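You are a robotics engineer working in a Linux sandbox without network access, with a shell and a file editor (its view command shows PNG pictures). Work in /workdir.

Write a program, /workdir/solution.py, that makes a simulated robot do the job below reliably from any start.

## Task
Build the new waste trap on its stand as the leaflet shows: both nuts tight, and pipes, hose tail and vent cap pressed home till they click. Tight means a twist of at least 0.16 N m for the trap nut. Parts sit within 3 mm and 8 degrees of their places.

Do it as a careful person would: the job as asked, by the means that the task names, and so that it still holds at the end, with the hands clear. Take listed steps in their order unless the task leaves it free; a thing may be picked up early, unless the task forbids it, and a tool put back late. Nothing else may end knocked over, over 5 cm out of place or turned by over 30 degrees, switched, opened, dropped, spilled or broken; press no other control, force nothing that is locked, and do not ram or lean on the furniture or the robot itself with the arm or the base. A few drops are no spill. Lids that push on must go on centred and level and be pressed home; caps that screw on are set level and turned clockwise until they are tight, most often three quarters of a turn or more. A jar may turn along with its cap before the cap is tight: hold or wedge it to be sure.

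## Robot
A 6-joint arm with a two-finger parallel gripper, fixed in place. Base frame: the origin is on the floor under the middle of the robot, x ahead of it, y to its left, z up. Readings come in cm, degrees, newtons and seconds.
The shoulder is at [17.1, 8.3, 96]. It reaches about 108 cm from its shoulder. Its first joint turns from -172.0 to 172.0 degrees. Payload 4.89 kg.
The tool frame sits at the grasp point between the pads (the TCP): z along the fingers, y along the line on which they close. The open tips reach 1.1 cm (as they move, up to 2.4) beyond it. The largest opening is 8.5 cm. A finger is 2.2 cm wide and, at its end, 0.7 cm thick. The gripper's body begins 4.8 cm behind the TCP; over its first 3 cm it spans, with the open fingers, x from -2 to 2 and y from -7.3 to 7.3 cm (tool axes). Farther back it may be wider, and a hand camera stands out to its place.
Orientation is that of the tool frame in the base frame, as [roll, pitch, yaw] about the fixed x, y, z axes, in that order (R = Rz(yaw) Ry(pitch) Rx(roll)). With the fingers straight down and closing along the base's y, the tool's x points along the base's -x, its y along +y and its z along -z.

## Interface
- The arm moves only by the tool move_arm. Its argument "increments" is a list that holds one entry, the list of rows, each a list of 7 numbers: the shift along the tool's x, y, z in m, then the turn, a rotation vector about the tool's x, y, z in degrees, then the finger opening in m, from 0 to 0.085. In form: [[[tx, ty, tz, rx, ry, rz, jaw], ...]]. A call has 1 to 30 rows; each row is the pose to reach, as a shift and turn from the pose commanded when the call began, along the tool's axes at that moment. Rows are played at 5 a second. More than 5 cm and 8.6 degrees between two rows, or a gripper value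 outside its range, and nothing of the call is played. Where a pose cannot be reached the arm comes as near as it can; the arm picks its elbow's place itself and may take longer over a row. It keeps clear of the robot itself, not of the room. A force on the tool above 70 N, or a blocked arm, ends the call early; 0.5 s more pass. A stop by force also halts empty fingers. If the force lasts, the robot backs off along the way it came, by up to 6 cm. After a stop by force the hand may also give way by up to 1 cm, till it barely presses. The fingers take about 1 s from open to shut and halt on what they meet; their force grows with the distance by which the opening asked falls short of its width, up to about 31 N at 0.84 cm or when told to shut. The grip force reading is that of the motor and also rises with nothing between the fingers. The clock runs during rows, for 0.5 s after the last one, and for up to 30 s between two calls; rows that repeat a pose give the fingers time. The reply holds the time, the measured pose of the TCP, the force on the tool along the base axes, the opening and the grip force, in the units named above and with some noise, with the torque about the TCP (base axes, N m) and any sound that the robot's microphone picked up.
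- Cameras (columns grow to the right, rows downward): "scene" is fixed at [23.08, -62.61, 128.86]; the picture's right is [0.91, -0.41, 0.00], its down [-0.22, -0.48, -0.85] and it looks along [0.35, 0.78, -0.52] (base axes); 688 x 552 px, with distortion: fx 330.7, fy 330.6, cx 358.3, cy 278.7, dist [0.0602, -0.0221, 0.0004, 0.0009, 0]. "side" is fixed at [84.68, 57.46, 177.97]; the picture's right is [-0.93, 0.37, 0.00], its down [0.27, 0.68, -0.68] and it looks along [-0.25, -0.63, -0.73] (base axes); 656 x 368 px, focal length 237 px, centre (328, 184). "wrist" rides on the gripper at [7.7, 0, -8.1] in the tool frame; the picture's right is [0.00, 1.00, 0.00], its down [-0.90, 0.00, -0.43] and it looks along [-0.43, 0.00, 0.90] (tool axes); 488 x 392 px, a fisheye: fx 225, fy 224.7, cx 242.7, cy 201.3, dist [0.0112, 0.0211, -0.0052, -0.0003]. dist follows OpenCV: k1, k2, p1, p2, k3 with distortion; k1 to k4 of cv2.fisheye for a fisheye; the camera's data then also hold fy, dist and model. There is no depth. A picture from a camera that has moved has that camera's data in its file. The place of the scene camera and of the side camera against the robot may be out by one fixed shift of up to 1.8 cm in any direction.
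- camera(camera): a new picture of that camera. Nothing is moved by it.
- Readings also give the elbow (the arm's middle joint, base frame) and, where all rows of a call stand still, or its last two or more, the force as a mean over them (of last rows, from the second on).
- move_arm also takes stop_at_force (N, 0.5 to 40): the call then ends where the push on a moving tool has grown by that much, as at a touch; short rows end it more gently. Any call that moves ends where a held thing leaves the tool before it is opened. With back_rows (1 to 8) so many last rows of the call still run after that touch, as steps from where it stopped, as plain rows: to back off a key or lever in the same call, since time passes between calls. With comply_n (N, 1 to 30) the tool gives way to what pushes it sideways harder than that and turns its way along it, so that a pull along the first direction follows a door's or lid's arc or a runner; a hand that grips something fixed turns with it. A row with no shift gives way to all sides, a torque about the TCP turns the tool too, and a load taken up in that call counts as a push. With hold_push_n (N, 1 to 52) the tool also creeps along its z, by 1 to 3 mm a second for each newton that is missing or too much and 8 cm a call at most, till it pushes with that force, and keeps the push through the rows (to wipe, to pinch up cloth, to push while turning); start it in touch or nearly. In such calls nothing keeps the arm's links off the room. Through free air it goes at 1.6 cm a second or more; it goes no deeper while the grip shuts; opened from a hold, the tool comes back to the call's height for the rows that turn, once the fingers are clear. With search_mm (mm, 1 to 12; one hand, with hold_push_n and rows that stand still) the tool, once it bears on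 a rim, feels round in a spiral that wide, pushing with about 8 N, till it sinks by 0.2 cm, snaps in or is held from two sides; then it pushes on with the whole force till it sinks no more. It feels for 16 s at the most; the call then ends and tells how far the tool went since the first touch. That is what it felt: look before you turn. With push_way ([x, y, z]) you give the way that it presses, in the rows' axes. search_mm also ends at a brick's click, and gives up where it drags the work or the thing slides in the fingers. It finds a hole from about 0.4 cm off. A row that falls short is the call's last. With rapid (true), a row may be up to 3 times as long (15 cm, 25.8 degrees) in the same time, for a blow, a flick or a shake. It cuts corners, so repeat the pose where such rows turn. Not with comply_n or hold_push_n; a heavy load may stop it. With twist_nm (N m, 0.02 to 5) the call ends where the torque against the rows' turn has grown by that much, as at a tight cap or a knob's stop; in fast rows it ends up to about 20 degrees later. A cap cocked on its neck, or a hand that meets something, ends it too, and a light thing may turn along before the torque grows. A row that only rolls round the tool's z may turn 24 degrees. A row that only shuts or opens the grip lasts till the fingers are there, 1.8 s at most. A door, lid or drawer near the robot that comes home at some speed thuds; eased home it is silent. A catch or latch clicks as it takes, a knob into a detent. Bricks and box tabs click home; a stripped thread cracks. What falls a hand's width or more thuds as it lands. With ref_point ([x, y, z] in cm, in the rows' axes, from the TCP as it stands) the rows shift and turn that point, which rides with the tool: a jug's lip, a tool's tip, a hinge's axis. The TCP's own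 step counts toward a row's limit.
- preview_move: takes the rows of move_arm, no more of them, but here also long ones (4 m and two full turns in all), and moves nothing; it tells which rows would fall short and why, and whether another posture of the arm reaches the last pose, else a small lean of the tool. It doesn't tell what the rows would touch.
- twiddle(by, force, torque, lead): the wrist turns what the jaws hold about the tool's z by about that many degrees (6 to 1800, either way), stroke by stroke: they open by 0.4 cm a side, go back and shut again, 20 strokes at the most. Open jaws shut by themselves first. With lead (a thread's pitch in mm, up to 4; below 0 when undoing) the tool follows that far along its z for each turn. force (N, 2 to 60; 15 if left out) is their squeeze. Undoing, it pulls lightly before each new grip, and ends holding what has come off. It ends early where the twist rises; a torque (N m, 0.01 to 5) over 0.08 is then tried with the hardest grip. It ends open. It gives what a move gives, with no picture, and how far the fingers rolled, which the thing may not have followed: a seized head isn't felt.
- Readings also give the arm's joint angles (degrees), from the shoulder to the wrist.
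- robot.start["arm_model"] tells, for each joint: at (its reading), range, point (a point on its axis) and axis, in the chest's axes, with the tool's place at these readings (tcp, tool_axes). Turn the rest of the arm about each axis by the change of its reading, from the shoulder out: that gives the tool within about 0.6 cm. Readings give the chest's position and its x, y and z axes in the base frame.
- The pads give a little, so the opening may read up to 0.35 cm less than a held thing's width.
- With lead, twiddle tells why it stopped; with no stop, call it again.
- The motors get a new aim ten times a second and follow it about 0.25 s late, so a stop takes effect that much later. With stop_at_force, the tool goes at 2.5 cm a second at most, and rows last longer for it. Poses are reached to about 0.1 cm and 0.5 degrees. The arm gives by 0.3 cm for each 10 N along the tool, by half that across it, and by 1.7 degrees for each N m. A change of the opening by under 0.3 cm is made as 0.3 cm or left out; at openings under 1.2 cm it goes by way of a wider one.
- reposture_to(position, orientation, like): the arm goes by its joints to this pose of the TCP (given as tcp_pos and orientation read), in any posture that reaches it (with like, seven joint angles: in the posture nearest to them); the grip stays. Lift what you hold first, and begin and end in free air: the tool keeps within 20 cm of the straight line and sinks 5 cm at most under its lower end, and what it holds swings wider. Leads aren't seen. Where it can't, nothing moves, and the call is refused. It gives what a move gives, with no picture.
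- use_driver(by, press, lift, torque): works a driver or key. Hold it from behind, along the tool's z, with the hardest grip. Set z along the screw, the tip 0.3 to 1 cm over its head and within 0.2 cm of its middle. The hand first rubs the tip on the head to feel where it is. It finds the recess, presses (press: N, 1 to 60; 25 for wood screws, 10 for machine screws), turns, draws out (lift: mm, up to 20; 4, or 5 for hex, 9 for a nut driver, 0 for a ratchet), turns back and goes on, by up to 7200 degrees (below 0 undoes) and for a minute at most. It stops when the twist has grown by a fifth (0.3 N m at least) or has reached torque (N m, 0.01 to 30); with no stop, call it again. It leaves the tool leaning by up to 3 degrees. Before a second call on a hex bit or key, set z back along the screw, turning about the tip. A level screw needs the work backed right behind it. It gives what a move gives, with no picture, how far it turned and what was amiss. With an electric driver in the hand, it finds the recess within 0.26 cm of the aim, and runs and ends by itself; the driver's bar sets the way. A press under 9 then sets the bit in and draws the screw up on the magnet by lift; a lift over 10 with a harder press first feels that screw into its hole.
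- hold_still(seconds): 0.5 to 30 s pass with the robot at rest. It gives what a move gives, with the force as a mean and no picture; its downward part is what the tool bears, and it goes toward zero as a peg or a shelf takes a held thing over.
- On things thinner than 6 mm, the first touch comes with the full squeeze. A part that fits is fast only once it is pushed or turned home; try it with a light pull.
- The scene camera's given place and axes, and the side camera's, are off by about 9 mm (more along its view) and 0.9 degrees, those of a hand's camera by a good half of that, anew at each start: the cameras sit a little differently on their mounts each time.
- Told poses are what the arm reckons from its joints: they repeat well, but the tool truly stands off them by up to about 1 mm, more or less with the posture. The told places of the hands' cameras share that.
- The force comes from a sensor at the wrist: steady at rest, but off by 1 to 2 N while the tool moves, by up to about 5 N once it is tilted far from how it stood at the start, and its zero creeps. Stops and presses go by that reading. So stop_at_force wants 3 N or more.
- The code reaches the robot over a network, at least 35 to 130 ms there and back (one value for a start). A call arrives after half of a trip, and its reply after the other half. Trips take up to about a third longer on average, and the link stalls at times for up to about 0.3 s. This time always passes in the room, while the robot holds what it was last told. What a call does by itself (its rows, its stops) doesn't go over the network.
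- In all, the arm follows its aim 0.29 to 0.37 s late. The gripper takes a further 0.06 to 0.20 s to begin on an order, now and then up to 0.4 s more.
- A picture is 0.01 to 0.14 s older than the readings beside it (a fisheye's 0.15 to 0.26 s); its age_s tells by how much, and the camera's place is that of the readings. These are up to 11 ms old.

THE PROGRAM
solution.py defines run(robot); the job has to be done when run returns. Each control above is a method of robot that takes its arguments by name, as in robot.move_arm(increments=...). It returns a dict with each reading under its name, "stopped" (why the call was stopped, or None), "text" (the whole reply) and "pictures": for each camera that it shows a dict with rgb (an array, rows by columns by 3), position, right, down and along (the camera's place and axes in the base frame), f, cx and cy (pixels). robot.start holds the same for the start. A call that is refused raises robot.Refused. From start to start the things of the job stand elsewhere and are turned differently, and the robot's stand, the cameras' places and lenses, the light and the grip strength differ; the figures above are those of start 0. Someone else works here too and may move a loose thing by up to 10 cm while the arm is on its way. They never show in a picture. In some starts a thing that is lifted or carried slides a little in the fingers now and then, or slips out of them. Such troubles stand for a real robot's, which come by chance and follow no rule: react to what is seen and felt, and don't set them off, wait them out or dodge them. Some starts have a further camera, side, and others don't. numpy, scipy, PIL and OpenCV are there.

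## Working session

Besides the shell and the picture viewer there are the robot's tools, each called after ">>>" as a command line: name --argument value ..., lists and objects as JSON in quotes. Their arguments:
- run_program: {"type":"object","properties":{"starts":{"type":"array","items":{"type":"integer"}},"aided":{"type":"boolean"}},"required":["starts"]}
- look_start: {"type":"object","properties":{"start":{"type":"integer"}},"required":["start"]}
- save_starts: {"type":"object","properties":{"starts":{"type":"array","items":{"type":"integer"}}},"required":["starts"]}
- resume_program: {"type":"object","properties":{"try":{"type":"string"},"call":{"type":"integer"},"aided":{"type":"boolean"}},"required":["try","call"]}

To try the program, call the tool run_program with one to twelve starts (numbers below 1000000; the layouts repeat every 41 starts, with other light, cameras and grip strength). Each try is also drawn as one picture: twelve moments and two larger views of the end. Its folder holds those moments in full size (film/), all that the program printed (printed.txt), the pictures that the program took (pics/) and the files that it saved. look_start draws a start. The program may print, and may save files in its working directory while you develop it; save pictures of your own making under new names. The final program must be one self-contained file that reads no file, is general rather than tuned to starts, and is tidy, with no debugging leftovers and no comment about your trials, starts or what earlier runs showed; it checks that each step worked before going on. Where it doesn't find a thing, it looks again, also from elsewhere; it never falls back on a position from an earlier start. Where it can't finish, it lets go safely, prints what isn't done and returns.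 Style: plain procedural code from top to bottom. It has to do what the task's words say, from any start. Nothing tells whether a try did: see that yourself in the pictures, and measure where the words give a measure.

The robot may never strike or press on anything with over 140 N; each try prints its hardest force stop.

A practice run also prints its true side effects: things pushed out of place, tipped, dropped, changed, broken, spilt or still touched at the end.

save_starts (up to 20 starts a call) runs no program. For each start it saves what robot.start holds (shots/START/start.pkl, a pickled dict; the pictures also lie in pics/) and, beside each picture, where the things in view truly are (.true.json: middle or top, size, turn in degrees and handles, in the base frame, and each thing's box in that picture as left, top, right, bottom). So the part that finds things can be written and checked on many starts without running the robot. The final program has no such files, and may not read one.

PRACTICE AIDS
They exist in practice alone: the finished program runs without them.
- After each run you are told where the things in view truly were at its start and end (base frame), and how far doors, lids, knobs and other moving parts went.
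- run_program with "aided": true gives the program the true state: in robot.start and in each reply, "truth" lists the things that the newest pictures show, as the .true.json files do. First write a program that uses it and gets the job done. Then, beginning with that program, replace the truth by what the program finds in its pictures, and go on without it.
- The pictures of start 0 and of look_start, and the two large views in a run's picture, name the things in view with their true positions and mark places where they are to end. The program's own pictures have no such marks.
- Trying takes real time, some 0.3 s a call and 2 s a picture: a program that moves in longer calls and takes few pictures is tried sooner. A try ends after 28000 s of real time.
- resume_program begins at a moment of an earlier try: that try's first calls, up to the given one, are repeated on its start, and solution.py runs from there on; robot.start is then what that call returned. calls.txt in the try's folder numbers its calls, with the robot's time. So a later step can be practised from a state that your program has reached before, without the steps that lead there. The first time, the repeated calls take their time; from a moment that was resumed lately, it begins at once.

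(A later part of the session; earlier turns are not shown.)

```bash
cd /workdir && ls src dev && wc -l src/*.py && cat src/a_head.py src/e_find.py
```

```text
dev:
ba.py
body.py
cam.py
dist.py
fin.py
held_set.py
held_test.py
ins.py
joint.py
lib0.py
lib1.py
lint.py
listtruth.py
load.py
make.sh
meas.py
mont.py
slide.py
sub.py
t1.py
t2.py
t3.py
tab.py
tail.py
tr.py
vis0.py
x_lib.py

src:
a_head.py
b_shapes.py
c_arm.py
d_sight.py
e_find.py
f_plan.py
g_steps.py
h_look.py
i_handle.py
j_job.py
   77 src/a_head.py
  201 src/b_shapes.py
  130 src/c_arm.py
  186 src/d_sight.py
  291 src/e_find.py
  219 src/f_plan.py
   71 src/g_steps.py
  202 src/h_look.py
  184 src/i_handle.py
  289 src/j_job.py
 1850 total
"""Builds the waste trap on its stand, step by step as the leaflet shows.

Lengths are in cm and angles in degrees. A pose is a pair (position, rotation matrix) in the base frame.
"""
import functools
import itertools
from types import SimpleNamespace

import cv2
import numpy as np
from scipy.spatial.transform import Rotation

job = SimpleNamespace()  # everything that is known during one run


class Trouble(Exception):
    """A step did not work out."""


# ---------------------------------------------------------------- geometry

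X, Y, Z = np.eye(3)
DOWN = np.diag([-1.0, 1.0, -1.0])


def unit(v):
    v = np.asarray(v, float)
    return v / (np.linalg.norm(v, axis=-1, keepdims=True) + 1e-12)


def turn(rotvec):
    return Rotation.from_rotvec(rotvec, degrees=True).as_matrix()


def rotvec_of(rot):
    return Rotation.from_matrix(rot).as_rotvec(degrees=True)


def angle_between(a, b):
    return np.degrees(np.arccos(np.clip(unit(a) @ unit(b), -1, 1)))


def swing(a, b):
    """Rotation vector of the shortest turn that takes direction a to direction b."""
    return unit(np.cross(a, b)) * angle_between(a, b)


def heading(v):
    return np.degrees(np.arctan2(v[1], v[0]))


def level(azimuth):
    return np.array([np.cos(np.radians(azimuth)), np.sin(np.radians(azimuth)), 0.0])


def wrap(angle):
    return (angle + 180) % 360 - 180


def compose(a, b):
    return a[0] + a[1] @ b[0], a[1] @ b[1]


def invert(a):
    return -a[1].T @ a[0], a[1].T


def shifted(pose, offset):
    return pose[0] + offset, pose[1]


def placed(points, pose):
    return points @ pose[1].T + pose[0]


def alike(a, b, distance, angle):
    return np.linalg.norm(a[0] - b[0]) < distance and np.linalg.norm(rotvec_of(a[1].T @ b[1])) < angle


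# ---------------------------------------------------------------- finding things by their colour and outline

FAINTEST = {"red": 0.03, "blue": 0.04, "yellow": 0.08, "plain": 0.15}


def chroma(view):
    """Redness and blueness against green, and the brightness, all as logarithms."""
    logs = np.log(cv2.GaussianBlur(view.rgb, (0, 0), 0.6) + 8)
    return logs[..., 0] - logs[..., 1], logs[..., 2] - logs[..., 1], logs[..., 1]


def flat_grid(centre, half_x, half_y, cell):
    xs, ys = (np.arange(-round(half / cell), round(half / cell) + 1) * cell for half in (half_x, half_y))
    return centre + xs[:, None, None] * X + ys[None, :, None] * Y


def picture_area(view, corners):
    """The pixels inside a flat figure with these corners."""
    rim = np.linspace(corners, np.roll(corners, -1, 0), 24, axis=1).reshape(-1, 3)
    return cv2.fillPoly(np.zeros(view.rgb.shape[:2], np.uint8), [project(view, rim).round().astype(np.int32)], 1)


def colour_signs(view):
    """For each colour of part a picture that is 1 where it shows, -1 where it does not and 0 where one can't tell."""
    if view.signs is None:
        red, blue, light = chroma(view)
        clear = hand_range(view) > 100
        board, table = (picture_area(view, top_corners(job.board, index)) for index in (0, 2))
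        on_board, near_board = (how(board, np.ones((5, 5))) > 0 for how in (cv2.erode, cv2.dilate))
        areas = (on_board & clear, (-0.39, -0.03, 4.9)), ((table > 0) & ~near_board & clear, (0.22, -0.42, 5.0))
        teal, wood = (np.median(np.stack([red, blue, light], -1)[area], 0) if area.sum() > 4000 else usual
                      for area, usual in areas)
        off_teal, bluish = red - teal[0], blue - teal[1]
        bare = np.where(on_board, off_teal / 0.15, np.where(near_board, (0.5 * off_teal + 0.86 * bluish) / 0.1,
                                                           (blue - min(wood[1], -0.3)) / 0.18))
        vivid = {"red": np.minimum(off_teal - 0.6, off_teal + bluish - 0.52) * 8, "blue": (bluish - 0.14) * 10,
                 "yellow": np.where(on_board, -0.18 - bluish, -0.36 - blue - 1.6 * np.maximum(red, 0)) * 8}
        signs = {**vivid, "plain": np.minimum((bare - 1) * 2, -np.max(list(vivid.values()), 0))}
        trust = clear * table * np.where(~on_board & (light > 5.54), 0.3, 1)
        view.signs = {colour: (np.clip(sign, -1, 1) * trust).astype(np.float32) for colour, sign in signs.items()}
    return view.signs


def covered(view, things, whole_plate=True):
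    """The pixels that the things fill. Bright patches on the stand's plate, but for its labels, may be left out."""
    mask = np.zeros(view.rgb.shape[:2], np.uint8)
    for thing in things:
        if thing.name == "leaflet":
            mask |= picture_area(view, top_corners(thing))
        if thing.name == "stand":
            plate, light = picture_area(view, top_corners(thing)), view.rgb.max(2)
            mask |= plate if whole_plate or not plate.any() else plate & (light < 1.4 * np.median(light[plate > 0]))
            mask |= picture_area(view, top_corners(thing, 2))
        for row in tubes_at(thing.kind.solid, thing.pose) if thing.name != "board" else ():
            ring = row[:3] + spokes(row[3:6], 20) * row[7]
            outline = project(view, np.vstack([ring, ring + row[3:6] * row[8]])).round().astype(np.int32)
            cv2.fillConvexPoly(mask, cv2.convexHull(outline), 1)
    return cv2.dilate(mask, np.ones((3, 3))) > 0


def fused(views, signs, points):
    """What the pictures together say of each point, from -1 to 1."""
    said = np.array([sample(sign, project(view, points)) for view, sign in zip(views, signs)])
    return said.sum(0) / np.maximum(np.abs(said).sum(0), 1)


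def match_rectangle(views, signs, grid, xs, ys, yaws, open_back=False):
    """The pose on the grid of the rectangle that best fills what the signs show, and how well, up to 1."""
    evidence, cell = fused(views, signs, grid).astype(np.float32), grid[1, 0, 0] - grid[0, 0, 0]
    radius, best = np.hypot(max(np.abs(xs)), max(np.abs(ys))) + 2, (-1, None)
    for yaw in yaws:
        local = flat_grid(np.zeros(3), radius, radius, cell) @ turn(Z * yaw)
        beyond = box_distance(local, block(xs, ys, (-99, 99)))
        inside = (beyond <= 0) & (beyond > -2)
        rim = (beyond > 0) & (beyond < 2) & ~(open_back & (local[..., 0] > xs[1]))
        stencil = (inside / inside.sum() - rim / rim.sum()).astype(np.float32) / 2
        scores = cv2.filter2D(evidence, -1, stencil, borderType=cv2.BORDER_CONSTANT)
        if scores.max() > best[0]:
            best = scores.max(), (grid.reshape(-1, 3)[scores.argmax()], turn(Z * yaw))
    return best


def find_board(views):
    signs = [((hand_range(view) > 100) * np.where((red < -0.13) & (blue - red > 0.1), 1, -1)).astype(np.float32)
             for view in views for red, blue, _ in [chroma(view)]]
    half = KINDS["board"].boxes[0][1]
    score, pose = match_rectangle(views, signs, flat_grid(np.array([70, 0, BENCH_HEIGHT]), 45, 80, 1),
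                                  (-half[0], half[0]), (-half[1], half[1]), range(-45, 46, 3))
    return new_thing("board", pose) if score > 0.3 else None


def find_stand(views):
    pose, half = KINDS["stand"].boxes[0]
    grid = flat_grid(job.board.pose[0] + Z * 2 * half[2], 24, 44, 0.4)
    signs = [colour_signs(view)["plain"] for view in views]
    score, (spot, rot) = match_rectangle(views, signs, grid, (-half[0], half[0]), (-half[1], half[1]),
                                         heading(job.board.pose[1][:, 0]) + np.arange(-60, 61, 3))
    return new_thing("stand", (spot - Z * (pose[0][2] + half[2]), rot)) if score > 0.4 else None


def find_leaflet(views):
    """The leaflet is found by its foot, which stands on the table behind the board."""
    grid = flat_grid(placed(np.array([26, 0, -BOARD_THICKNESS]), job.board.pose), 14, 50, 0.4)
    signs = [colour_signs(view)["plain"] * ~covered(view, [job.stand]) for view in views]
    score, pose = match_rectangle(views, signs, grid, (0, 2), (-21, 21),
                                  heading(job.board.pose[1][:, 0]) + np.arange(-30, 31, 1.5), open_back=True)
    return new_thing("leaflet", pose) if score > 0.3 else None


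def floor_under(points):
    """Heights of the table, the board, its fixtures or the stand's plate under the points."""
    heights = job.board.pose[0][2] + np.array([3.4, 1.3, 1, 0.8, 0, -BOARD_THICKNESS])
    probes = points[:, None] * [1, 1, 0] + Z * (heights[:, None] - 0.1)
    inside = distance_to(probes, [job.board, job.stand]) < 0
    return np.where(inside, heights, heights[-1]).max(1)


@functools.lru_cache
def rest_shapes(name, every_way):
    """The turns in which a part can rest; for each, the height of its middle and its points; and a cell size."""
    shape, turns = KINDS[name], []
    for tilt in np.arange(0, 181, 22.5) if every_way else shape.tilts:
        lying = tilt not in (0, 180)
        rolls = (range(0, 360, 30) if every_way else shape.rolls) if shape.rolls and lying else [0]
        yaws = range(0, 360, 20 if every_way else 12) if shape.rolls or lying else [0]
        turns += [turn(Z * yaw) @ turn(Y * tilt) @ turn(Z * roll) for yaw in yaws for roll in rolls]
    turns, cell = np.array(turns), 0.16 + shape.size / 42
    heights = -((shape.points - shape.middle) @ turns[:, 2].T).min(0)
    points = skin(shape.solid, cell * 0.75, cell * 0.3) - shape.middle
    return turns, heights, (points @ turns.transpose(0, 2, 1)).astype(np.float32), cell


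def outline_scores(clouds, cell, spot, span, slack, views, signs):
    """For each cloud of points and each shift on a grid about the spot: the area of the right colour that its
    outline covers in the pictures, less that of the wrong colour. Also the sum of the two, and the grid."""
    size, scores, areas = round(span / cell), 0, 0
    grid = flat_grid(spot, (size + round(slack / cell)) * cell, (size + round(slack / cell)) * cell, cell)
    for view, sign in zip(views, signs):
        eye = (camera_of(view)[0] - spot).astype(np.float32)
        flat = eye[:2] + (clouds[..., :2] - eye[:2]) * (eye[2] / (eye[2] - clouds[..., 2:]))
        cells = np.clip(flat / cell + size + 0.5, 0, 2 * size).astype(np.int32)
        stencils = np.zeros((len(clouds), (2 * size + 1) ** 2), np.float32)
        np.put_along_axis(stencils, cells[..., 0] * (2 * size + 1) + cells[..., 1], unit(eye)[2] * cell ** 2, axis=1)
        windows = np.lib.stride_tricks.sliding_window_view(sample(sign, project(view, grid)), [2 * size + 1] * 2)
        windows = windows.reshape(-1, stencils.shape[1]).T
        scores, areas = scores + stencils @ windows, areas + stencils @ np.abs(windows)
    return scores / len(views), areas / len(views), grid[size:-size, size:-size].reshape(-1, 3)


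def best_views(views, signs, spot, count=5):
    """Which of the pictures show the spot best."""
    patch = flat_grid(spot, 2, 2, 0.5)
    merits = np.array([np.abs(sample(sign, project(view, patch))).mean() * unit(eye)[2] / np.linalg.norm(eye)
                       for view, sign in zip(views, signs) for eye in [camera_of(view)[0] - spot]])
    return [k for k in np.argsort(-merits)[:count] if merits[k] >= 0.25 * merits.max()]


def guesses_at(name, spot, views, signs, every_way):
    """The few unlike poses of a part near the spot that best match the colours, each with its score."""
    shape, ranked, kept = KINDS[name], [], []
    turns, heights, clouds, cell = rest_shapes(name, every_way)
    signs = [np.maximum(sign, -0.35) for sign in signs] if shape.shiny else signs
    for floor in set(floor_under(spot + 1.3 * np.array([X, Y, -X, -Y]))):
        lifts = (floor + heights - spot[2])[:, None] * Z
        scores, areas, spots = outline_scores(clouds + lifts[:, None].astype(np.float32), cell, spot,
                                              0.55 * shape.size + 1, 0.25 * shape.size + 1, views, signs)
        best = scores.argmax(1)
        ranked += zip(scores.max(1), areas[np.arange(len(best)), best], spots[best] + lifts, turns)
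    ranked.sort(key=lambda entry: -entry[0])
    telling = [0, 2] if shape.rolls else [2]
    for score, area, middle, rot in ranked:
        if score <= max(0.5 * ranked[0][0], 0.15 * area):
            continue
        part = new_thing(name, (middle - rot @ shape.middle, rot))
        part.score, part.fill = score, score / area
        rivals = [other.pose[1] for other in kept if rests_flat(other) == rests_flat(part)]
        if len(rivals) < 4 and all((rot * rival).sum(0)[telling].min() < 0.85 for rival in rivals):
            kept.append(part)
    return kept


def rests_flat(part):
    """Whether a part stands bolt upright or, having no branch, lies level."""
    return abs(part.pose[1][2, 2]) > 0.99995 or (abs(part.pose[1][2, 2]) < 0.002 and not part.kind.rolls)


def laid_flat(part):
    """A copy of a part that stands or lies flat on what is under it."""
    axis = part.pose[1][:, 2]
    righting = swing(axis, axis * (Z if abs(axis[2]) > 0.7 else X + Y))
    pose = nudged(part.pose, [0, 0, 0, *np.radians(righting)], middle_of(part))
    points = placed(part.kind.points, pose)
    return new_thing(part.name, shifted(pose, Z * (floor_under(middle_of(part)[None])[0] - points[:, 2].min())))


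def reaches_for(thing, views, span):
    """Ever shorter distances in pixels to look for a thing's edges, the first worth about span cm."""
    scale = np.mean([view.focal[0] / np.linalg.norm(view.told[0] - middle_of(thing)) for view in views])
    return [reach for reach in (20, 14, 10, 6, 4) if reach <= span * scale] + [3, 2, 1.5]


def match(part, views, others, leeway=(0.3, 0.3, 0.3, 8, 8, 8), span=0.5, frame=None):
    """Fits a part to the pictures and rates it."""
    fit([([part], leeway)], views, reaches_for(part, views, span), others, frame=frame)
    part.share, part.seen, merit = agreement(part, views, others)
    part.merit = merit / len(views)
    return part


def settle(part, views, others):
    """Fits and rates a part that has to be at rest. One that rests flat stays so."""
    leeway = (0.6, 0.6, 1e-4, 1e-3, 1e-3, 12) if rests_flat(part) else (0.6, 0.6, 0.6, 12, 12, 12)
    match(part, views, others, leeway, 0.9)
    points = placed(part.kind.points, part.pose)
    gaps = distance_to(points, others)
    footing = cv2.convexHull(points[gaps < gaps.min() + 0.2, :2].astype(np.float32))
    steady = cv2.pointPolygonTest(footing, tuple(middle_of(part)[:2]), True) > -0.3
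    part.merit *= (1.3 if rests_flat(part) else 1) * (1 if steady else 0.7) * np.clip(2 - abs(gaps.min()) / 0.35, 0, 1)
    return part


def jostled(part, shift, tilt):
    """Copies of a part, as it is and shifted or tilted a little in each direction."""
    changes = [np.zeros(6)] + [[*(side * shift * axis), 0, 0, 0] for axis in (X, Y, Z) for side in (1, -1) if shift]
    changes += [[0, 0, 0, *np.radians(tilt * level(azimuth))] for azimuth in range(0, 360, 60) if tilt]
    return [new_thing(part.name, nudged(part.pose, change, middle_of(part))) for change in changes]


def best_of(guesses, rate, views, others):
    return max((rate(part, views, others) for part in guesses), key=lambda part: part.merit)


def hollow_on_top(cap, views):
    """Whether the open end of a standing vent cap points up; that end is dark inside its rim."""
    axis = cap.pose[1][:, 2] * np.sign(cap.pose[1][2, 2])
    rings = [middle_of(cap) + axis * 1.5 + spokes(axis, 24) * radius for radius in (1.15, 1.58)]
    inside, rim = np.array([[np.median(sample(view.rgb, project(view, ring))) for view in views] for ring in rings])
    return np.median(inside / (rim + 1)) < 0.75


def resettle(part, views, others):
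    """The pose near the known one in which a part most likely rests."""
    guesses = [new_thing(part.name, part.pose)] + [end_for_end(part)] * (part.name in ("nut", "vent cap"))
    best = best_of(guesses, settle, views, others)
    if best.share < 0.75:
        best = best_of(jostled(best, 0, 20), settle, views, others)
    if not rests_flat(best):
        best = max(best, settle(laid_flat(best), views, others), key=lambda guess: guess.merit)
    upright = best.pose[1][2, 2]
    if part.name == "vent cap" and abs(upright) > 0.8 and hollow_on_top(best, views) == (upright > 0):
        best.pose = end_for_end(best).pose
    return best


def colour_strength(views, signs, grid):
    """How strongly the pictures agree that something of the colour stands at each point of the grid."""
    return np.max([cv2.GaussianBlur(np.maximum(fused(views, signs, grid + Z * z) - 0.2, 0), (0, 0), 3)
                   for z in (-1.3, 0, 1.3)], 0)


def find_parts(names, views, known, centre, half_x, half_y):
    """Those of the named parts that the pictures show in an area, apart from the known things."""
    found, wanted = [], list(names)
    grid = flat_grid(centre * [1, 1, 0] + Z * (job.board.pose[0][2] + 1.3), half_x, half_y, 0.3)
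    for every_way, (colour, least) in itertools.product((False, True), FAINTEST.items()):
        untried = np.ones(grid.shape[:2], bool)
        hidden = [covered(view, known + found, not every_way) for view in views if wanted]
        while any(KINDS[name].colour == colour for name in wanted):
            signs = [np.where(mask, 0, colour_signs(view)[colour]) for view, mask in zip(views, hidden)]
            strength = colour_strength(views, signs, grid) * untried
            if strength.max() < least:
                break
            spot = grid.reshape(-1, 3)[strength.argmax()]
            untried &= np.linalg.norm(grid - spot, axis=2) > 2.5
            near, near_signs = zip(*[(views[k], signs[k]) for k in best_views(views, signs, spot)])
            guesses = [guess for name in sorted(set(wanted)) if KINDS[name].colour == colour
                       for wide in {False, every_way} for guess in guesses_at(name, spot, near, near_signs, wide)]
            guesses = [part for part in guesses if part.score > 0.45 * max(guess.score for guess in guesses)]
            if not guesses:
                continue
            part = best_of(guesses, settle, near, known + found)
            filled = part.fill > 0.5
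            if part.share < 0.8 and part.merit > 3 * (not every_way):
                part = best_of(jostled(part, 0.6 * every_way, 22), settle, near, known + found)
            if part.merit > 6 and (part.share > 0.52 if every_way else part.share + part.merit / 250 > 0.77 and filled):
                found.append(part)
                wanted.remove(part.name)
                hidden = [mask | covered(view, [part]) for view, mask in zip(views, hidden)]
    return found
```

```bash
cd /workdir && cat src/h_look.py src/g_steps.py
```

```text
# ---------------------------------------------------------------- moving about and looking

def go(pose, step=4.5, rest=1):
    """Moves straight to a tool pose and makes sure that it got there."""
    if not reachable(pose):
        raise Trouble("a pose is out of reach")
    for _ in range(3):
        reply = move(pose, step, rest=rest)
        if reply["stopped"] and not came_free(reply):
            raise Trouble("the hand met something on its way")
        if alike(job.pose, pose, 0.5, 3):
            return
    raise Trouble("the hand did not get where it should")


def travel(goal):
    """Goes to a tool pose by a way that is clear, and comes to rest there."""
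    load = placed(job.held.kind.points[::5], job.hold) if job.held else np.zeros((0, 3))
    route = find_route(job.pose, goal, max(job.width, job.jaw), surroundings(but=job.held), load)
    if route is None:
        raise Trouble("there is no clear way")
    for pose in route[:-1]:
        if min(np.linalg.norm(pose[0] - end[0]) + np.abs(pose[1] - end[1]).max() for end in (job.pose, goal)) > 0.1:
            go(pose, rest=0)
    go(goal, rest=3)


def view_from(pose):
    travel(pose)
    if job.jaw < 8.5:
        set_jaw(8.5, 3)
    return take_view()


def look_at(spot, count=2, but=None):
    views = [view_from(pose) for pose in viewpoints(spot, count, but)]
    if not views:
        raise Trouble("there is no place to look from")
    return views


SURVEY = [(0, -28, 0, 0, 12), (4, -28, 80, 0, 0), (4, 0, 80, 15, 0), (3, 0, 140, 0, 0), (4, 28, 80, 0, 0),
          (0, 28, 0, 0, 12), (4, 28, -80, 0, 0), (4, 0, -80, -15, 0), (4, -28, -80, 0, 0), (1, 0, 0, 0, -18)]


def survey_poses(extra_spin=0):
    """Tool poses from which the pictures cover the whole board; SURVEY gives x and y on it, the spin and the lean."""
    poses = []
    for x, y, spin, *lean in SURVEY:
        target = placed(np.array([x, y, 0]), job.board.pose)
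        rots = [turn(np.cross(outward(target), Z) * out + [*lean, 0]) @ turn(Z * (spin + extra_spin)) @ DOWN
                for out in range(0, 45, 5)]
        options = [(target - rot @ (unit([-0.33, 0, 0.94]) * distance + CAMERA), rot)
                   for distance in (29, 34, 39) for rot in rots]
        poses += itertools.islice(itertools.compress(options, clearance(options, 8.5, surroundings()) > 3), 1)
    return poses


def forget_colours(views):
    for view in views:
        view.hand = view.signs = None


def learn_the_bench():
    """Finds the board, the stand, the leaflet and the parts, and with them how the camera really sits on the hand."""
    overview, height = [view_of(job.robot.start["pictures"]["wrist"], job.pose, job.width)], job.pose[0][2]
    for x, y in ((52, 15), (60, -25), (55, 45), (70, 5)):
        go((np.array([x, y, height]), DOWN), rest=3)
        overview.append(take_view())
        job.board = find_board(overview)
        if job.board:
            break
    else:
        raise Trouble("the work board is not in sight")
    board, views = ([job.board], (5, 5, 2, 1e-3, 1e-3, 5)), []
    fit([([job.board], (3, 3, 1e-4, 1e-3, 1e-3, 3))], overview, (10, 7, 5))
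    for extra_spin in (0, 25):
        views += [view_from(pose) for pose in survey_poses(extra_spin)]
        fit([board], views, (20, 14, 10, 7, 5, 4, 3), with_camera=True)
        forget_colours(views)
        job.stand = find_stand(views)
        if job.stand:
            break
    else:
        raise Trouble("the stand is not in sight")
    bodies, job.built = [board, ([job.stand], (1, 1, 1, 1e-3, 1e-3, 5))], [job.stand]
    fit(bodies, views, (10, 7, 5, 4, 3, 2), with_camera=True)
    job.leaflet = find_leaflet(views)
    close = look_at(job.stand.pose[0], 4)
    fit(bodies, views + close, (3, 2, 1.5, 1.5, 1.5), with_camera=True)
    job.board.pose[0][2], job.stand_spot = job.stand.pose[0][2] - STAND_HEIGHT, job.stand.pose[0]
    forget_colours(views)
    job.loose = find_parts(names_left(), views, surroundings(), placed(X * 4, job.board.pose), 23, 47)
    dlog("bench", job.camera_error[0], rotvec_of(job.camera_error[1]), job.board.pose[0], job.stand.pose[0], agreement(job.stand, close), job.leaflet and job.leaflet.pose[0]) #D
    for part in job.loose: dpart("found", part) #D


def review(views, target):
    """Brings what is known of the loose parts around the target up to date."""
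    centre, sure = middle_of(target), []
    for part in [part for part in job.loose if np.linalg.norm(middle_of(part) - centre) < 14]:
        others = surroundings(but=part)
        share, seen, _ = agreement(part, views, others)
        if part is target or (seen > 40 and share < 0.5):
            better = resettle(part, views, others)
            dpart("review", better) #D
            if better.share < 0.62 or better.merit < 6:
                job.loose = without(job.loose, part)
                continue
            part.pose = better.pose
        sure.append(part)
    if not any(part is target for part in sure):
        for part in find_parts(names_left(sure), views, surroundings(), centre, 14, 14):
            part = resettle(part, views, surroundings())
            dpart("refound", part) #D
            twins = [twin for twin in job.loose if twin.name == part.name]
            if len(twins) >= names_left().count(part.name):
                job.loose = without(job.loose, min(twins, key=lambda twin: any(twin is other for other in sure)))
            job.loose.append(part)


def search_bench(name, near):
    """Looks over the bench again for the parts that are missing, first near where one was last known."""
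    views = []
    poses = survey_poses(job.searches * 25 % 75 - 25)
    job.searches += 1
    for pose in sorted(poses, key=lambda pose: np.linalg.norm(placed(Z * 20, pose) - near)):
        views.append(view_from(pose))
        if len(views) in (4, len(poses)):
            for part in list(job.loose):
                share, seen, _ = agreement(part, views, surroundings(but=part))
                if seen > 40 and share < 0.35:
                    job.loose = without(job.loose, part)
            centre = placed(X * 10, job.board.pose)
            job.loose += find_parts(names_left(job.loose), views, surroundings(), centre, 29, 58)
            for part in job.loose: dpart("search", part) #D
            if name not in names_left(job.loose):
                return


def locate(name, near):
    """A loose part of that name, the nearest to a spot, with close pictures that bear it out."""
    for attempt in range(6):
        parts = [part for part in job.loose if part.name == name]
        if not parts or (attempt < 2 and name in names_left(job.loose)):
            search_bench(name, near)
            continue
        part = min(parts, key=lambda part: np.linalg.norm(middle_of(part) - near))
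        near = middle_of(part)
        views = look_at(near, 2, part)
        review(views, part)
        for part in job.loose:
            if part.name == name and np.linalg.norm(middle_of(part) - near) < 2.5:
                return part, views
    raise Trouble(f"no {name} can be found")


def share_built(views):
    """How much of the outline of what is built so far the pictures bear out."""
    shares, counts, _ = np.array([agreement(thing, views, surroundings(but=thing)) for thing in job.built]).T
    dlog("built", shares @ counts / max(counts.sum(), 1), counts.sum(), job.stand.pose[0], heading(job.stand.pose[1][:, 0])) #D
    return (shares @ counts + 40) / (counts.sum() + 40)


def carry(things, pose):
    """Moves the things as one, so that the first of them gets the pose."""
    change = compose(pose, invert(things[0].pose))
    for thing in things:
        thing.pose = compose(change, thing.pose)


def follow_stand(views):
    """Fits all that is built so far to the pictures. If it has been moved, its heading is measured anew too."""
    fit([(job.built, (0.5, 0.5, 1e-4, 1e-3, 1e-3, 1e-3))], views, reaches_for(job.stand, views, 0.5), job.loose)
    if share_built(views) < 0.45:
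        views = views + [view_from(pose) for pose in survey_poses()[2::3]]
        stand = find_stand(views)
        if stand is None:
            raise Trouble("the stand is not where it was")
        carry(job.built, stand.pose)
    elif np.linalg.norm(job.stand.pose[0] - job.stand_spot) < 0.22:
        return
    views, firm = views + look_at(job.stand.pose[0], 3), copies_of(job.built[:5])
    fit([(firm, (1, 1, 1e-4, 1e-3, 1e-3, 4))], views, (10, 6, 4, 3, 2, 1.5), job.built[5:] + job.loose)
    carry(job.built, firm[0].pose)
    job.stand_spot = job.stand.pose[0]
    dlog("STAND MOVED", job.stand.pose[0], heading(job.stand.pose[1][:, 0])) #D


def check_built():
    """Looks at what is built so far; a part that lies open on top and is no longer there counts as loose again."""
    views = look_at(job.stand.pose[0] + Z * 4 * (len(job.built) > 5), 3)
    follow_stand(views)
    for index, part in reversed(list(enumerate(job.built))):
        on_top = all(np.linalg.norm((later.pose[0] - part.pose[0])[:2]) > 1 for later in job.built[index + 1:])
        if on_top and part.step and not part.step.sinks:
            found = match(new_thing(part.name, part.pose), views, surroundings(but=part), (0.1, 0.1, 0.1, 2, 2, 2), 0.2)
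            dpart("check", found) #D
            if found.seen > 25 and found.share < 0.4:
                job.built, job.loose, part.step = without(job.built, part), job.loose + [part], None


# ---------------------------------------------------------------- the steps of the leaflet

def built(name):
    return next(thing for thing in job.built if thing.name == name)


def riders_of(base):
    """A part of the trap with all that is built onto it."""
    return [base] + [rider for part in job.built[1:] if part.step.base == base.name for rider in riders_of(part)]


def seat_of(step):
    """Where the part of a step stands when it has been set down."""
    return placed(step.seat, built(step.base).pose), turn(Z * (heading(job.stand.pose[1][:, 0]) + step.yaw))


def new_step(name, base, seat, mouth, pads_above, drop, sinks=0.0, yaw=0, place=""):
    """seat is the part's place in the frame of its base; it first meets something at the height mouth over that,
    may be let go at the height drop and sinks further as it is screwed or pressed home.
    The pads must keep above the height pads_above on the part."""
    def goals(part, grasp):
        origin, rot = seat_of(step)
        if part.kind.rolls:
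            return [((by != 0) * (0.4 + abs(by) / 300), (origin, turn(Z * by) @ rot)) for by in range(-120, 121, 20)]
        return [(0, (origin, turn(Z * by) @ rot)) for by in range(0, 360, 15)]

    step = SimpleNamespace(name=name, base=base, seat=np.array(seat), mouth=mouth, pads_above=pads_above, drop=drop,
                           sinks=sinks, yaw=yaw, goals=goals, title=place + name)
    return step


STEPS = [new_step("seal", "stand", (0, SOCKET_Y, -0.42), 0.42, 0.47, 0.24, place="inlet "),
         new_step("seal", "stand", (0, -SOCKET_Y, -0.42), 0.42, 0.47, 0.24, place="outlet "),
         new_step("nut", "stand", (0, SOCKET_Y, -0.22), 0.7, 0.3, 0.25, 0.95, place="inlet "),
         new_step("nut", "stand", (0, -SOCKET_Y, -0.22), 0.7, 0.3, 0.25, 0.95, place="outlet "),
         new_step("inlet pipe", "stand", (0, SOCKET_Y, -2.6), 3.6, 3.8, 0.8, 0.1, yaw=90),
         new_step("outlet tee", "stand", (0, -SOCKET_Y, -2.6), 3.6, 3.8, 0.8, 0.1, yaw=-90),
         new_step("check valve", "inlet pipe", (RISER_X, 0, 6.42), 1.5, 1.0, 0.7),
         new_step("vent float", "outlet tee", (0, 0, 9.2), 1.4, 1.0, 0.6),
         new_step("hose tail", "inlet pipe", (RISER_X, 0, 6.92), 2.2, 0.1, 0.5, 0.1),
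         new_step("vent cap", "outlet tee", (0, 0, 9.3), 2.3, 0.1, 0.55, 0.13),
         new_step("gasket", "inlet pipe", (0, 0, 8.6), 0, 0.22, 0.25),
         new_step("bowl", "inlet pipe", (0, 0, 7.22), 2.18, 0.5, 0.55),
         new_step("strainer", "bowl", (0, 0, 2.42), 2.2, 2.3, 0.55)]


def steps_left():
    return [step for step in STEPS if not any(part.step is step for part in job.built)]


def names_left(known=()):
    """The names of the parts that are neither built in nor among the known ones."""
    names = [step.name for step in steps_left()]
    for part in known:
        if part.name in names:
            names.remove(part.name)
    return names


def stranded_parts():
    """The far-off parts that the arm could not take across the trap as it will stand when their turn comes."""
    now, stranded = (job.built, job.loose), []
    for step in steps_left():
        part = next((part for part in job.loose if part.name == step.name), None)
        if part and np.linalg.norm((middle_of(part) - job.arm.base)[:2]) > 85 and not plan_grasp(part, step):
            stranded.append(part)
        job.built, job.loose = job.built + [new_thing(step.name, seat_of(step))], without(job.loose, part)
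    job.built, job.loose = now
    return stranded
```

```bash
cd /workdir && cat src/i_handle.py
```

```text
# ---------------------------------------------------------------- taking and setting down

def lower(depth, force=4):
    """Goes straight down until something bears against the hand."""
    move(shifted(job.pose, -Z * depth), 0.12, stop_at_force=force)


def push_down(force, rows):
    play([[0] * 6] * rows, hold_push_n=float(np.clip(force, 1, 52)), push_way=(-job.pose[1][2]).tolist())


def close_in(tool, opening):
    """Moves the open fingers round a part, feeling their way."""
    job.jaw = opening
    go(backed(tool, 3.5))
    move(tool, 0.4, stop_at_force=6)
    if np.linalg.norm(job.pose[0] - tool[0]) > 0.25:
        job.misses.append(tool)
        raise Trouble("the fingers met something on their way in")


def grip(name, width):
    set_jaw(0, 3)
    dlog("grip", name, width, job.width) #D
    if not width - min(0.5, 0.5 * width) < job.width < width + 0.45:
        job.misses.append(job.pose)
        raise Trouble(f"the fingers did not close on the {name} as they should")


def release(opening):
    job.held = None
    set_jaw(opening, 3)
    go(backed(job.pose, 5), 1.5)


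def take(part, plan, views):
    part.pose, job.jaw, job.handled = plan.pose, plan.widths[1], part
    travel(backed(compose(part.pose, plan.grasp), 6))
    views = views + [take_view()]
    share, seen, _ = agreement(part, views[-1:], surroundings(but=part))
    dlog("before grasp", share, seen) #D
    if seen > 20 and share < 0.42:
        raise Trouble(f"the {part.name} has been moved")
    settle(part, views, surroundings(but=part))
    dpart("final", part) #D
    close_in(compose(part.pose, plan.grasp), plan.widths[1])
    grip(part.name, plan.widths[0])
    job.held, job.hold, job.grip_width, job.widths = part, compose(invert(job.pose), part.pose), job.width, plan.widths
    go(shifted(job.pose, Z * 4), 1, rest=3)
    measure_held(take_view())


def measure_held(view):
    """Finds how the held part lies in the fingers; it may have slid along the pads or swung between them."""
    part, others = job.held, surroundings(but=job.held)
    pads, side = placed(Z * (fingertip(job.width) - 0.8), job.pose), job.pose[1][:, 1]
    across = unit(np.cross(side, pads - camera_of(view)[0]))
    frame = pads, np.array([across, side, np.cross(across, side)]).T

    def rated(shifts, tilts, leeway):
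        poses = [nudged(part.pose, [*shift, *(side * np.radians(tilt))], pads) for shift in shifts for tilt in tilts]
        return best_of([new_thing(part.name, pose) for pose in poses],
                       functools.partial(match, leeway=leeway, span=0.4, frame=frame), [view], others)

    best = rated([0 * X], [0], (0.1, 0.05, 0.02, 1.2, 3, 1.2))
    if best.share < 0.62 or abs((placed(placed(pads, invert(part.pose)), best.pose) - pads) @ across) > 0.17:
        tilts = [0, 10, -10, 20, -20] + [35, -35, 50, -50, 65, -65] * int(part.kind.size > 6)
        other = rated([0 * X, *(0.5 * spokes(side, 8))], tilts, (0.2, 0.1, 0.15, 2, 6, 2))
        best = other if other.merit > best.merit + 3 + 0.12 * best.seen and other.share > best.share + 0.15 else best
    dheld(part, best) #D
    part.pose, job.hold = best.pose, compose(invert(job.pose), best.pose)
    if best.share < 0.35 and best.seen > 20:
        raise Trouble(f"it is unclear how the {part.name} lies in the fingers")


def tool_for(goal, lift):
    """The tool pose that holds the part at a height over its goal."""
    return compose(shifted(goal, Z * lift), invert(job.hold))


def set_aside():
    """Puts the held part down on a free spot of the board."""
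    goal = best_goal(job.held, invert(job.hold), job.widths, ASIDE, job.pose)
    if goal is None:
        raise Trouble(f"there is no room to put the {job.held.name} down")
    dlog("aside", goal[0], goal[1][0], angle_between(goal[1][1][:, 2], Z)) #D
    travel(tool_for(goal[1], 4))
    lower(4.6)
    release(job.widths[1])


def move_away(name, near):
    """Takes a part from where it is awkward and puts it down on a free spot. Tells whether that could be done."""
    part, views = locate(name, near)
    plan = plan_grasp(part, ASIDE) or plan_grasp(part, ASIDE, 6)
    dplan("plan aside", plan) #D
    if plan:
        take(part, plan, views)
        set_aside()
    return plan is not None


def fetch(step):
    """Takes a part for a step. One that lies awkwardly, or a part in its way, is first put down elsewhere."""
    for _ in range(6):
        near = middle_of(job.handled) if job.handled and job.handled.name == step.name else seat_of(step)[0]
        part, views = locate(step.name, near)
        plan = plan_grasp(part, step)
        dplan("plan", plan) #D
        if plan:
            return take(part, plan, views)
        spot = middle_of(part)
        nearby = [other for other in job.loose if np.linalg.norm(middle_of(other) - spot) < 14]
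        nearby.sort(key=lambda other: (other is not part, distance_to(spot[None], [other])[0]))
        if not any(move_away(other.name, middle_of(other)) for other in nearby[:3]):
            break
    raise Trouble(f"the {step.name} cannot be taken in a way that suits its place")


def aim(step, rot):
    """The pose that the held part has to reach, from a picture that shows both it and its seat."""
    view = take_view()
    measure_held(view)
    if share_built([view]) < 0.35:
        raise Trouble("the stand has been moved")
    base = built(step.base)
    group = [base] + [part for part in job.built[1:] if part.step.base == step.base and not part.kind.rolls]
    copies = copies_of(group)
    fit([(copies, (0.05, 0.05, 1e-4, 1e-3, 1e-3, 1e-3))], [view], (3, 2, 1.5), without(surroundings(), *group))
    dlog("  aim", copies[0].pose[0] - base.pose[0], job.held.pose[0] - seat_of(step)[0]) #D
    goal = seat_of(step)[0] + np.clip(0.7 * (copies[0].pose[0] - base.pose[0]), -0.12, 0.12), rot
    if clearance([tool_for(goal, step.mouth + 0.4)], job.widths[0], surroundings(but=job.held))[0] < 0:
        raise Trouble(f"the {step.name} has shifted in the fingers too much")
    return goal


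def height_over(goal):
    return job.held.pose[0][2] - goal[0][2]


def sink(goal, idle):
    """Lowers the held part and pushes it gently for as long as it goes down."""
    lower(height_over(goal) + (0 if job.held.kind.rolls else 0.3))
    dlog("  short", job.held.pose[0] - goal[0], job.force) #D
    before = np.inf
    while 0.15 < height_over(goal) < before - 0.12:
        before = height_over(goal)
        push_down(idle + 7, 5)
        dlog("  short", job.held.pose[0] - goal[0], job.force) #D


def feel_in(step, goal, radius):
    """Sets the held part down on its seat and, while it meets a rim, lifts it and tries a little to each side."""
    offsets = [0 * X] + [radius * level(azimuth) for azimuth in (0, 180, 60, 240, 120, 300)]
    ring = (built("gasket").pose[0] - seat_of(step)[0]) * [1, 1, 0] if step.name == "bowl" else 0 * X
    height, tried = step.mouth + 0.4, 0
    while tried < len(offsets):
        dlog("  peck", offsets[tried] + ring * (height > step.mouth - 0.1)) #D
        go(tool_for(shifted(goal, offsets[tried] + ring * (height > step.mouth - 0.1)), height), 1, rest=2)
        sink(goal, job.force[2])
        if height_over(goal) < step.drop:
            return
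        tried, height = (0 if height_over(goal) < height - 0.75 else tried + 1), height_over(goal) + 0.3
        go(shifted(job.pose, Z * 0.45), 0.25)


def insert(step):
    """Sets the held part down in its seat."""
    choice = best_goal(job.held, invert(job.hold), job.widths, step, job.pose)
    if choice is None:
        raise Trouble(f"the {step.name} lies in the fingers in a way that does not suit its place")
    travel(tool_for(choice[1], step.mouth + 4))
    goal = aim(step, choice[1][1])
    for radius in (0.1, 0.2, 0.3):
        go(tool_for(goal, step.mouth + 0.8), 1, rest=3)
        goal = aim(step, goal[1])
        feel_in(step, goal, radius)
        if height_over(goal) < step.drop:
            measure_held(take_view())
        if height_over(goal) < step.drop + 0.08:
            return release(job.widths[1])
    raise Trouble(f"the {step.name} does not go into its place")
```

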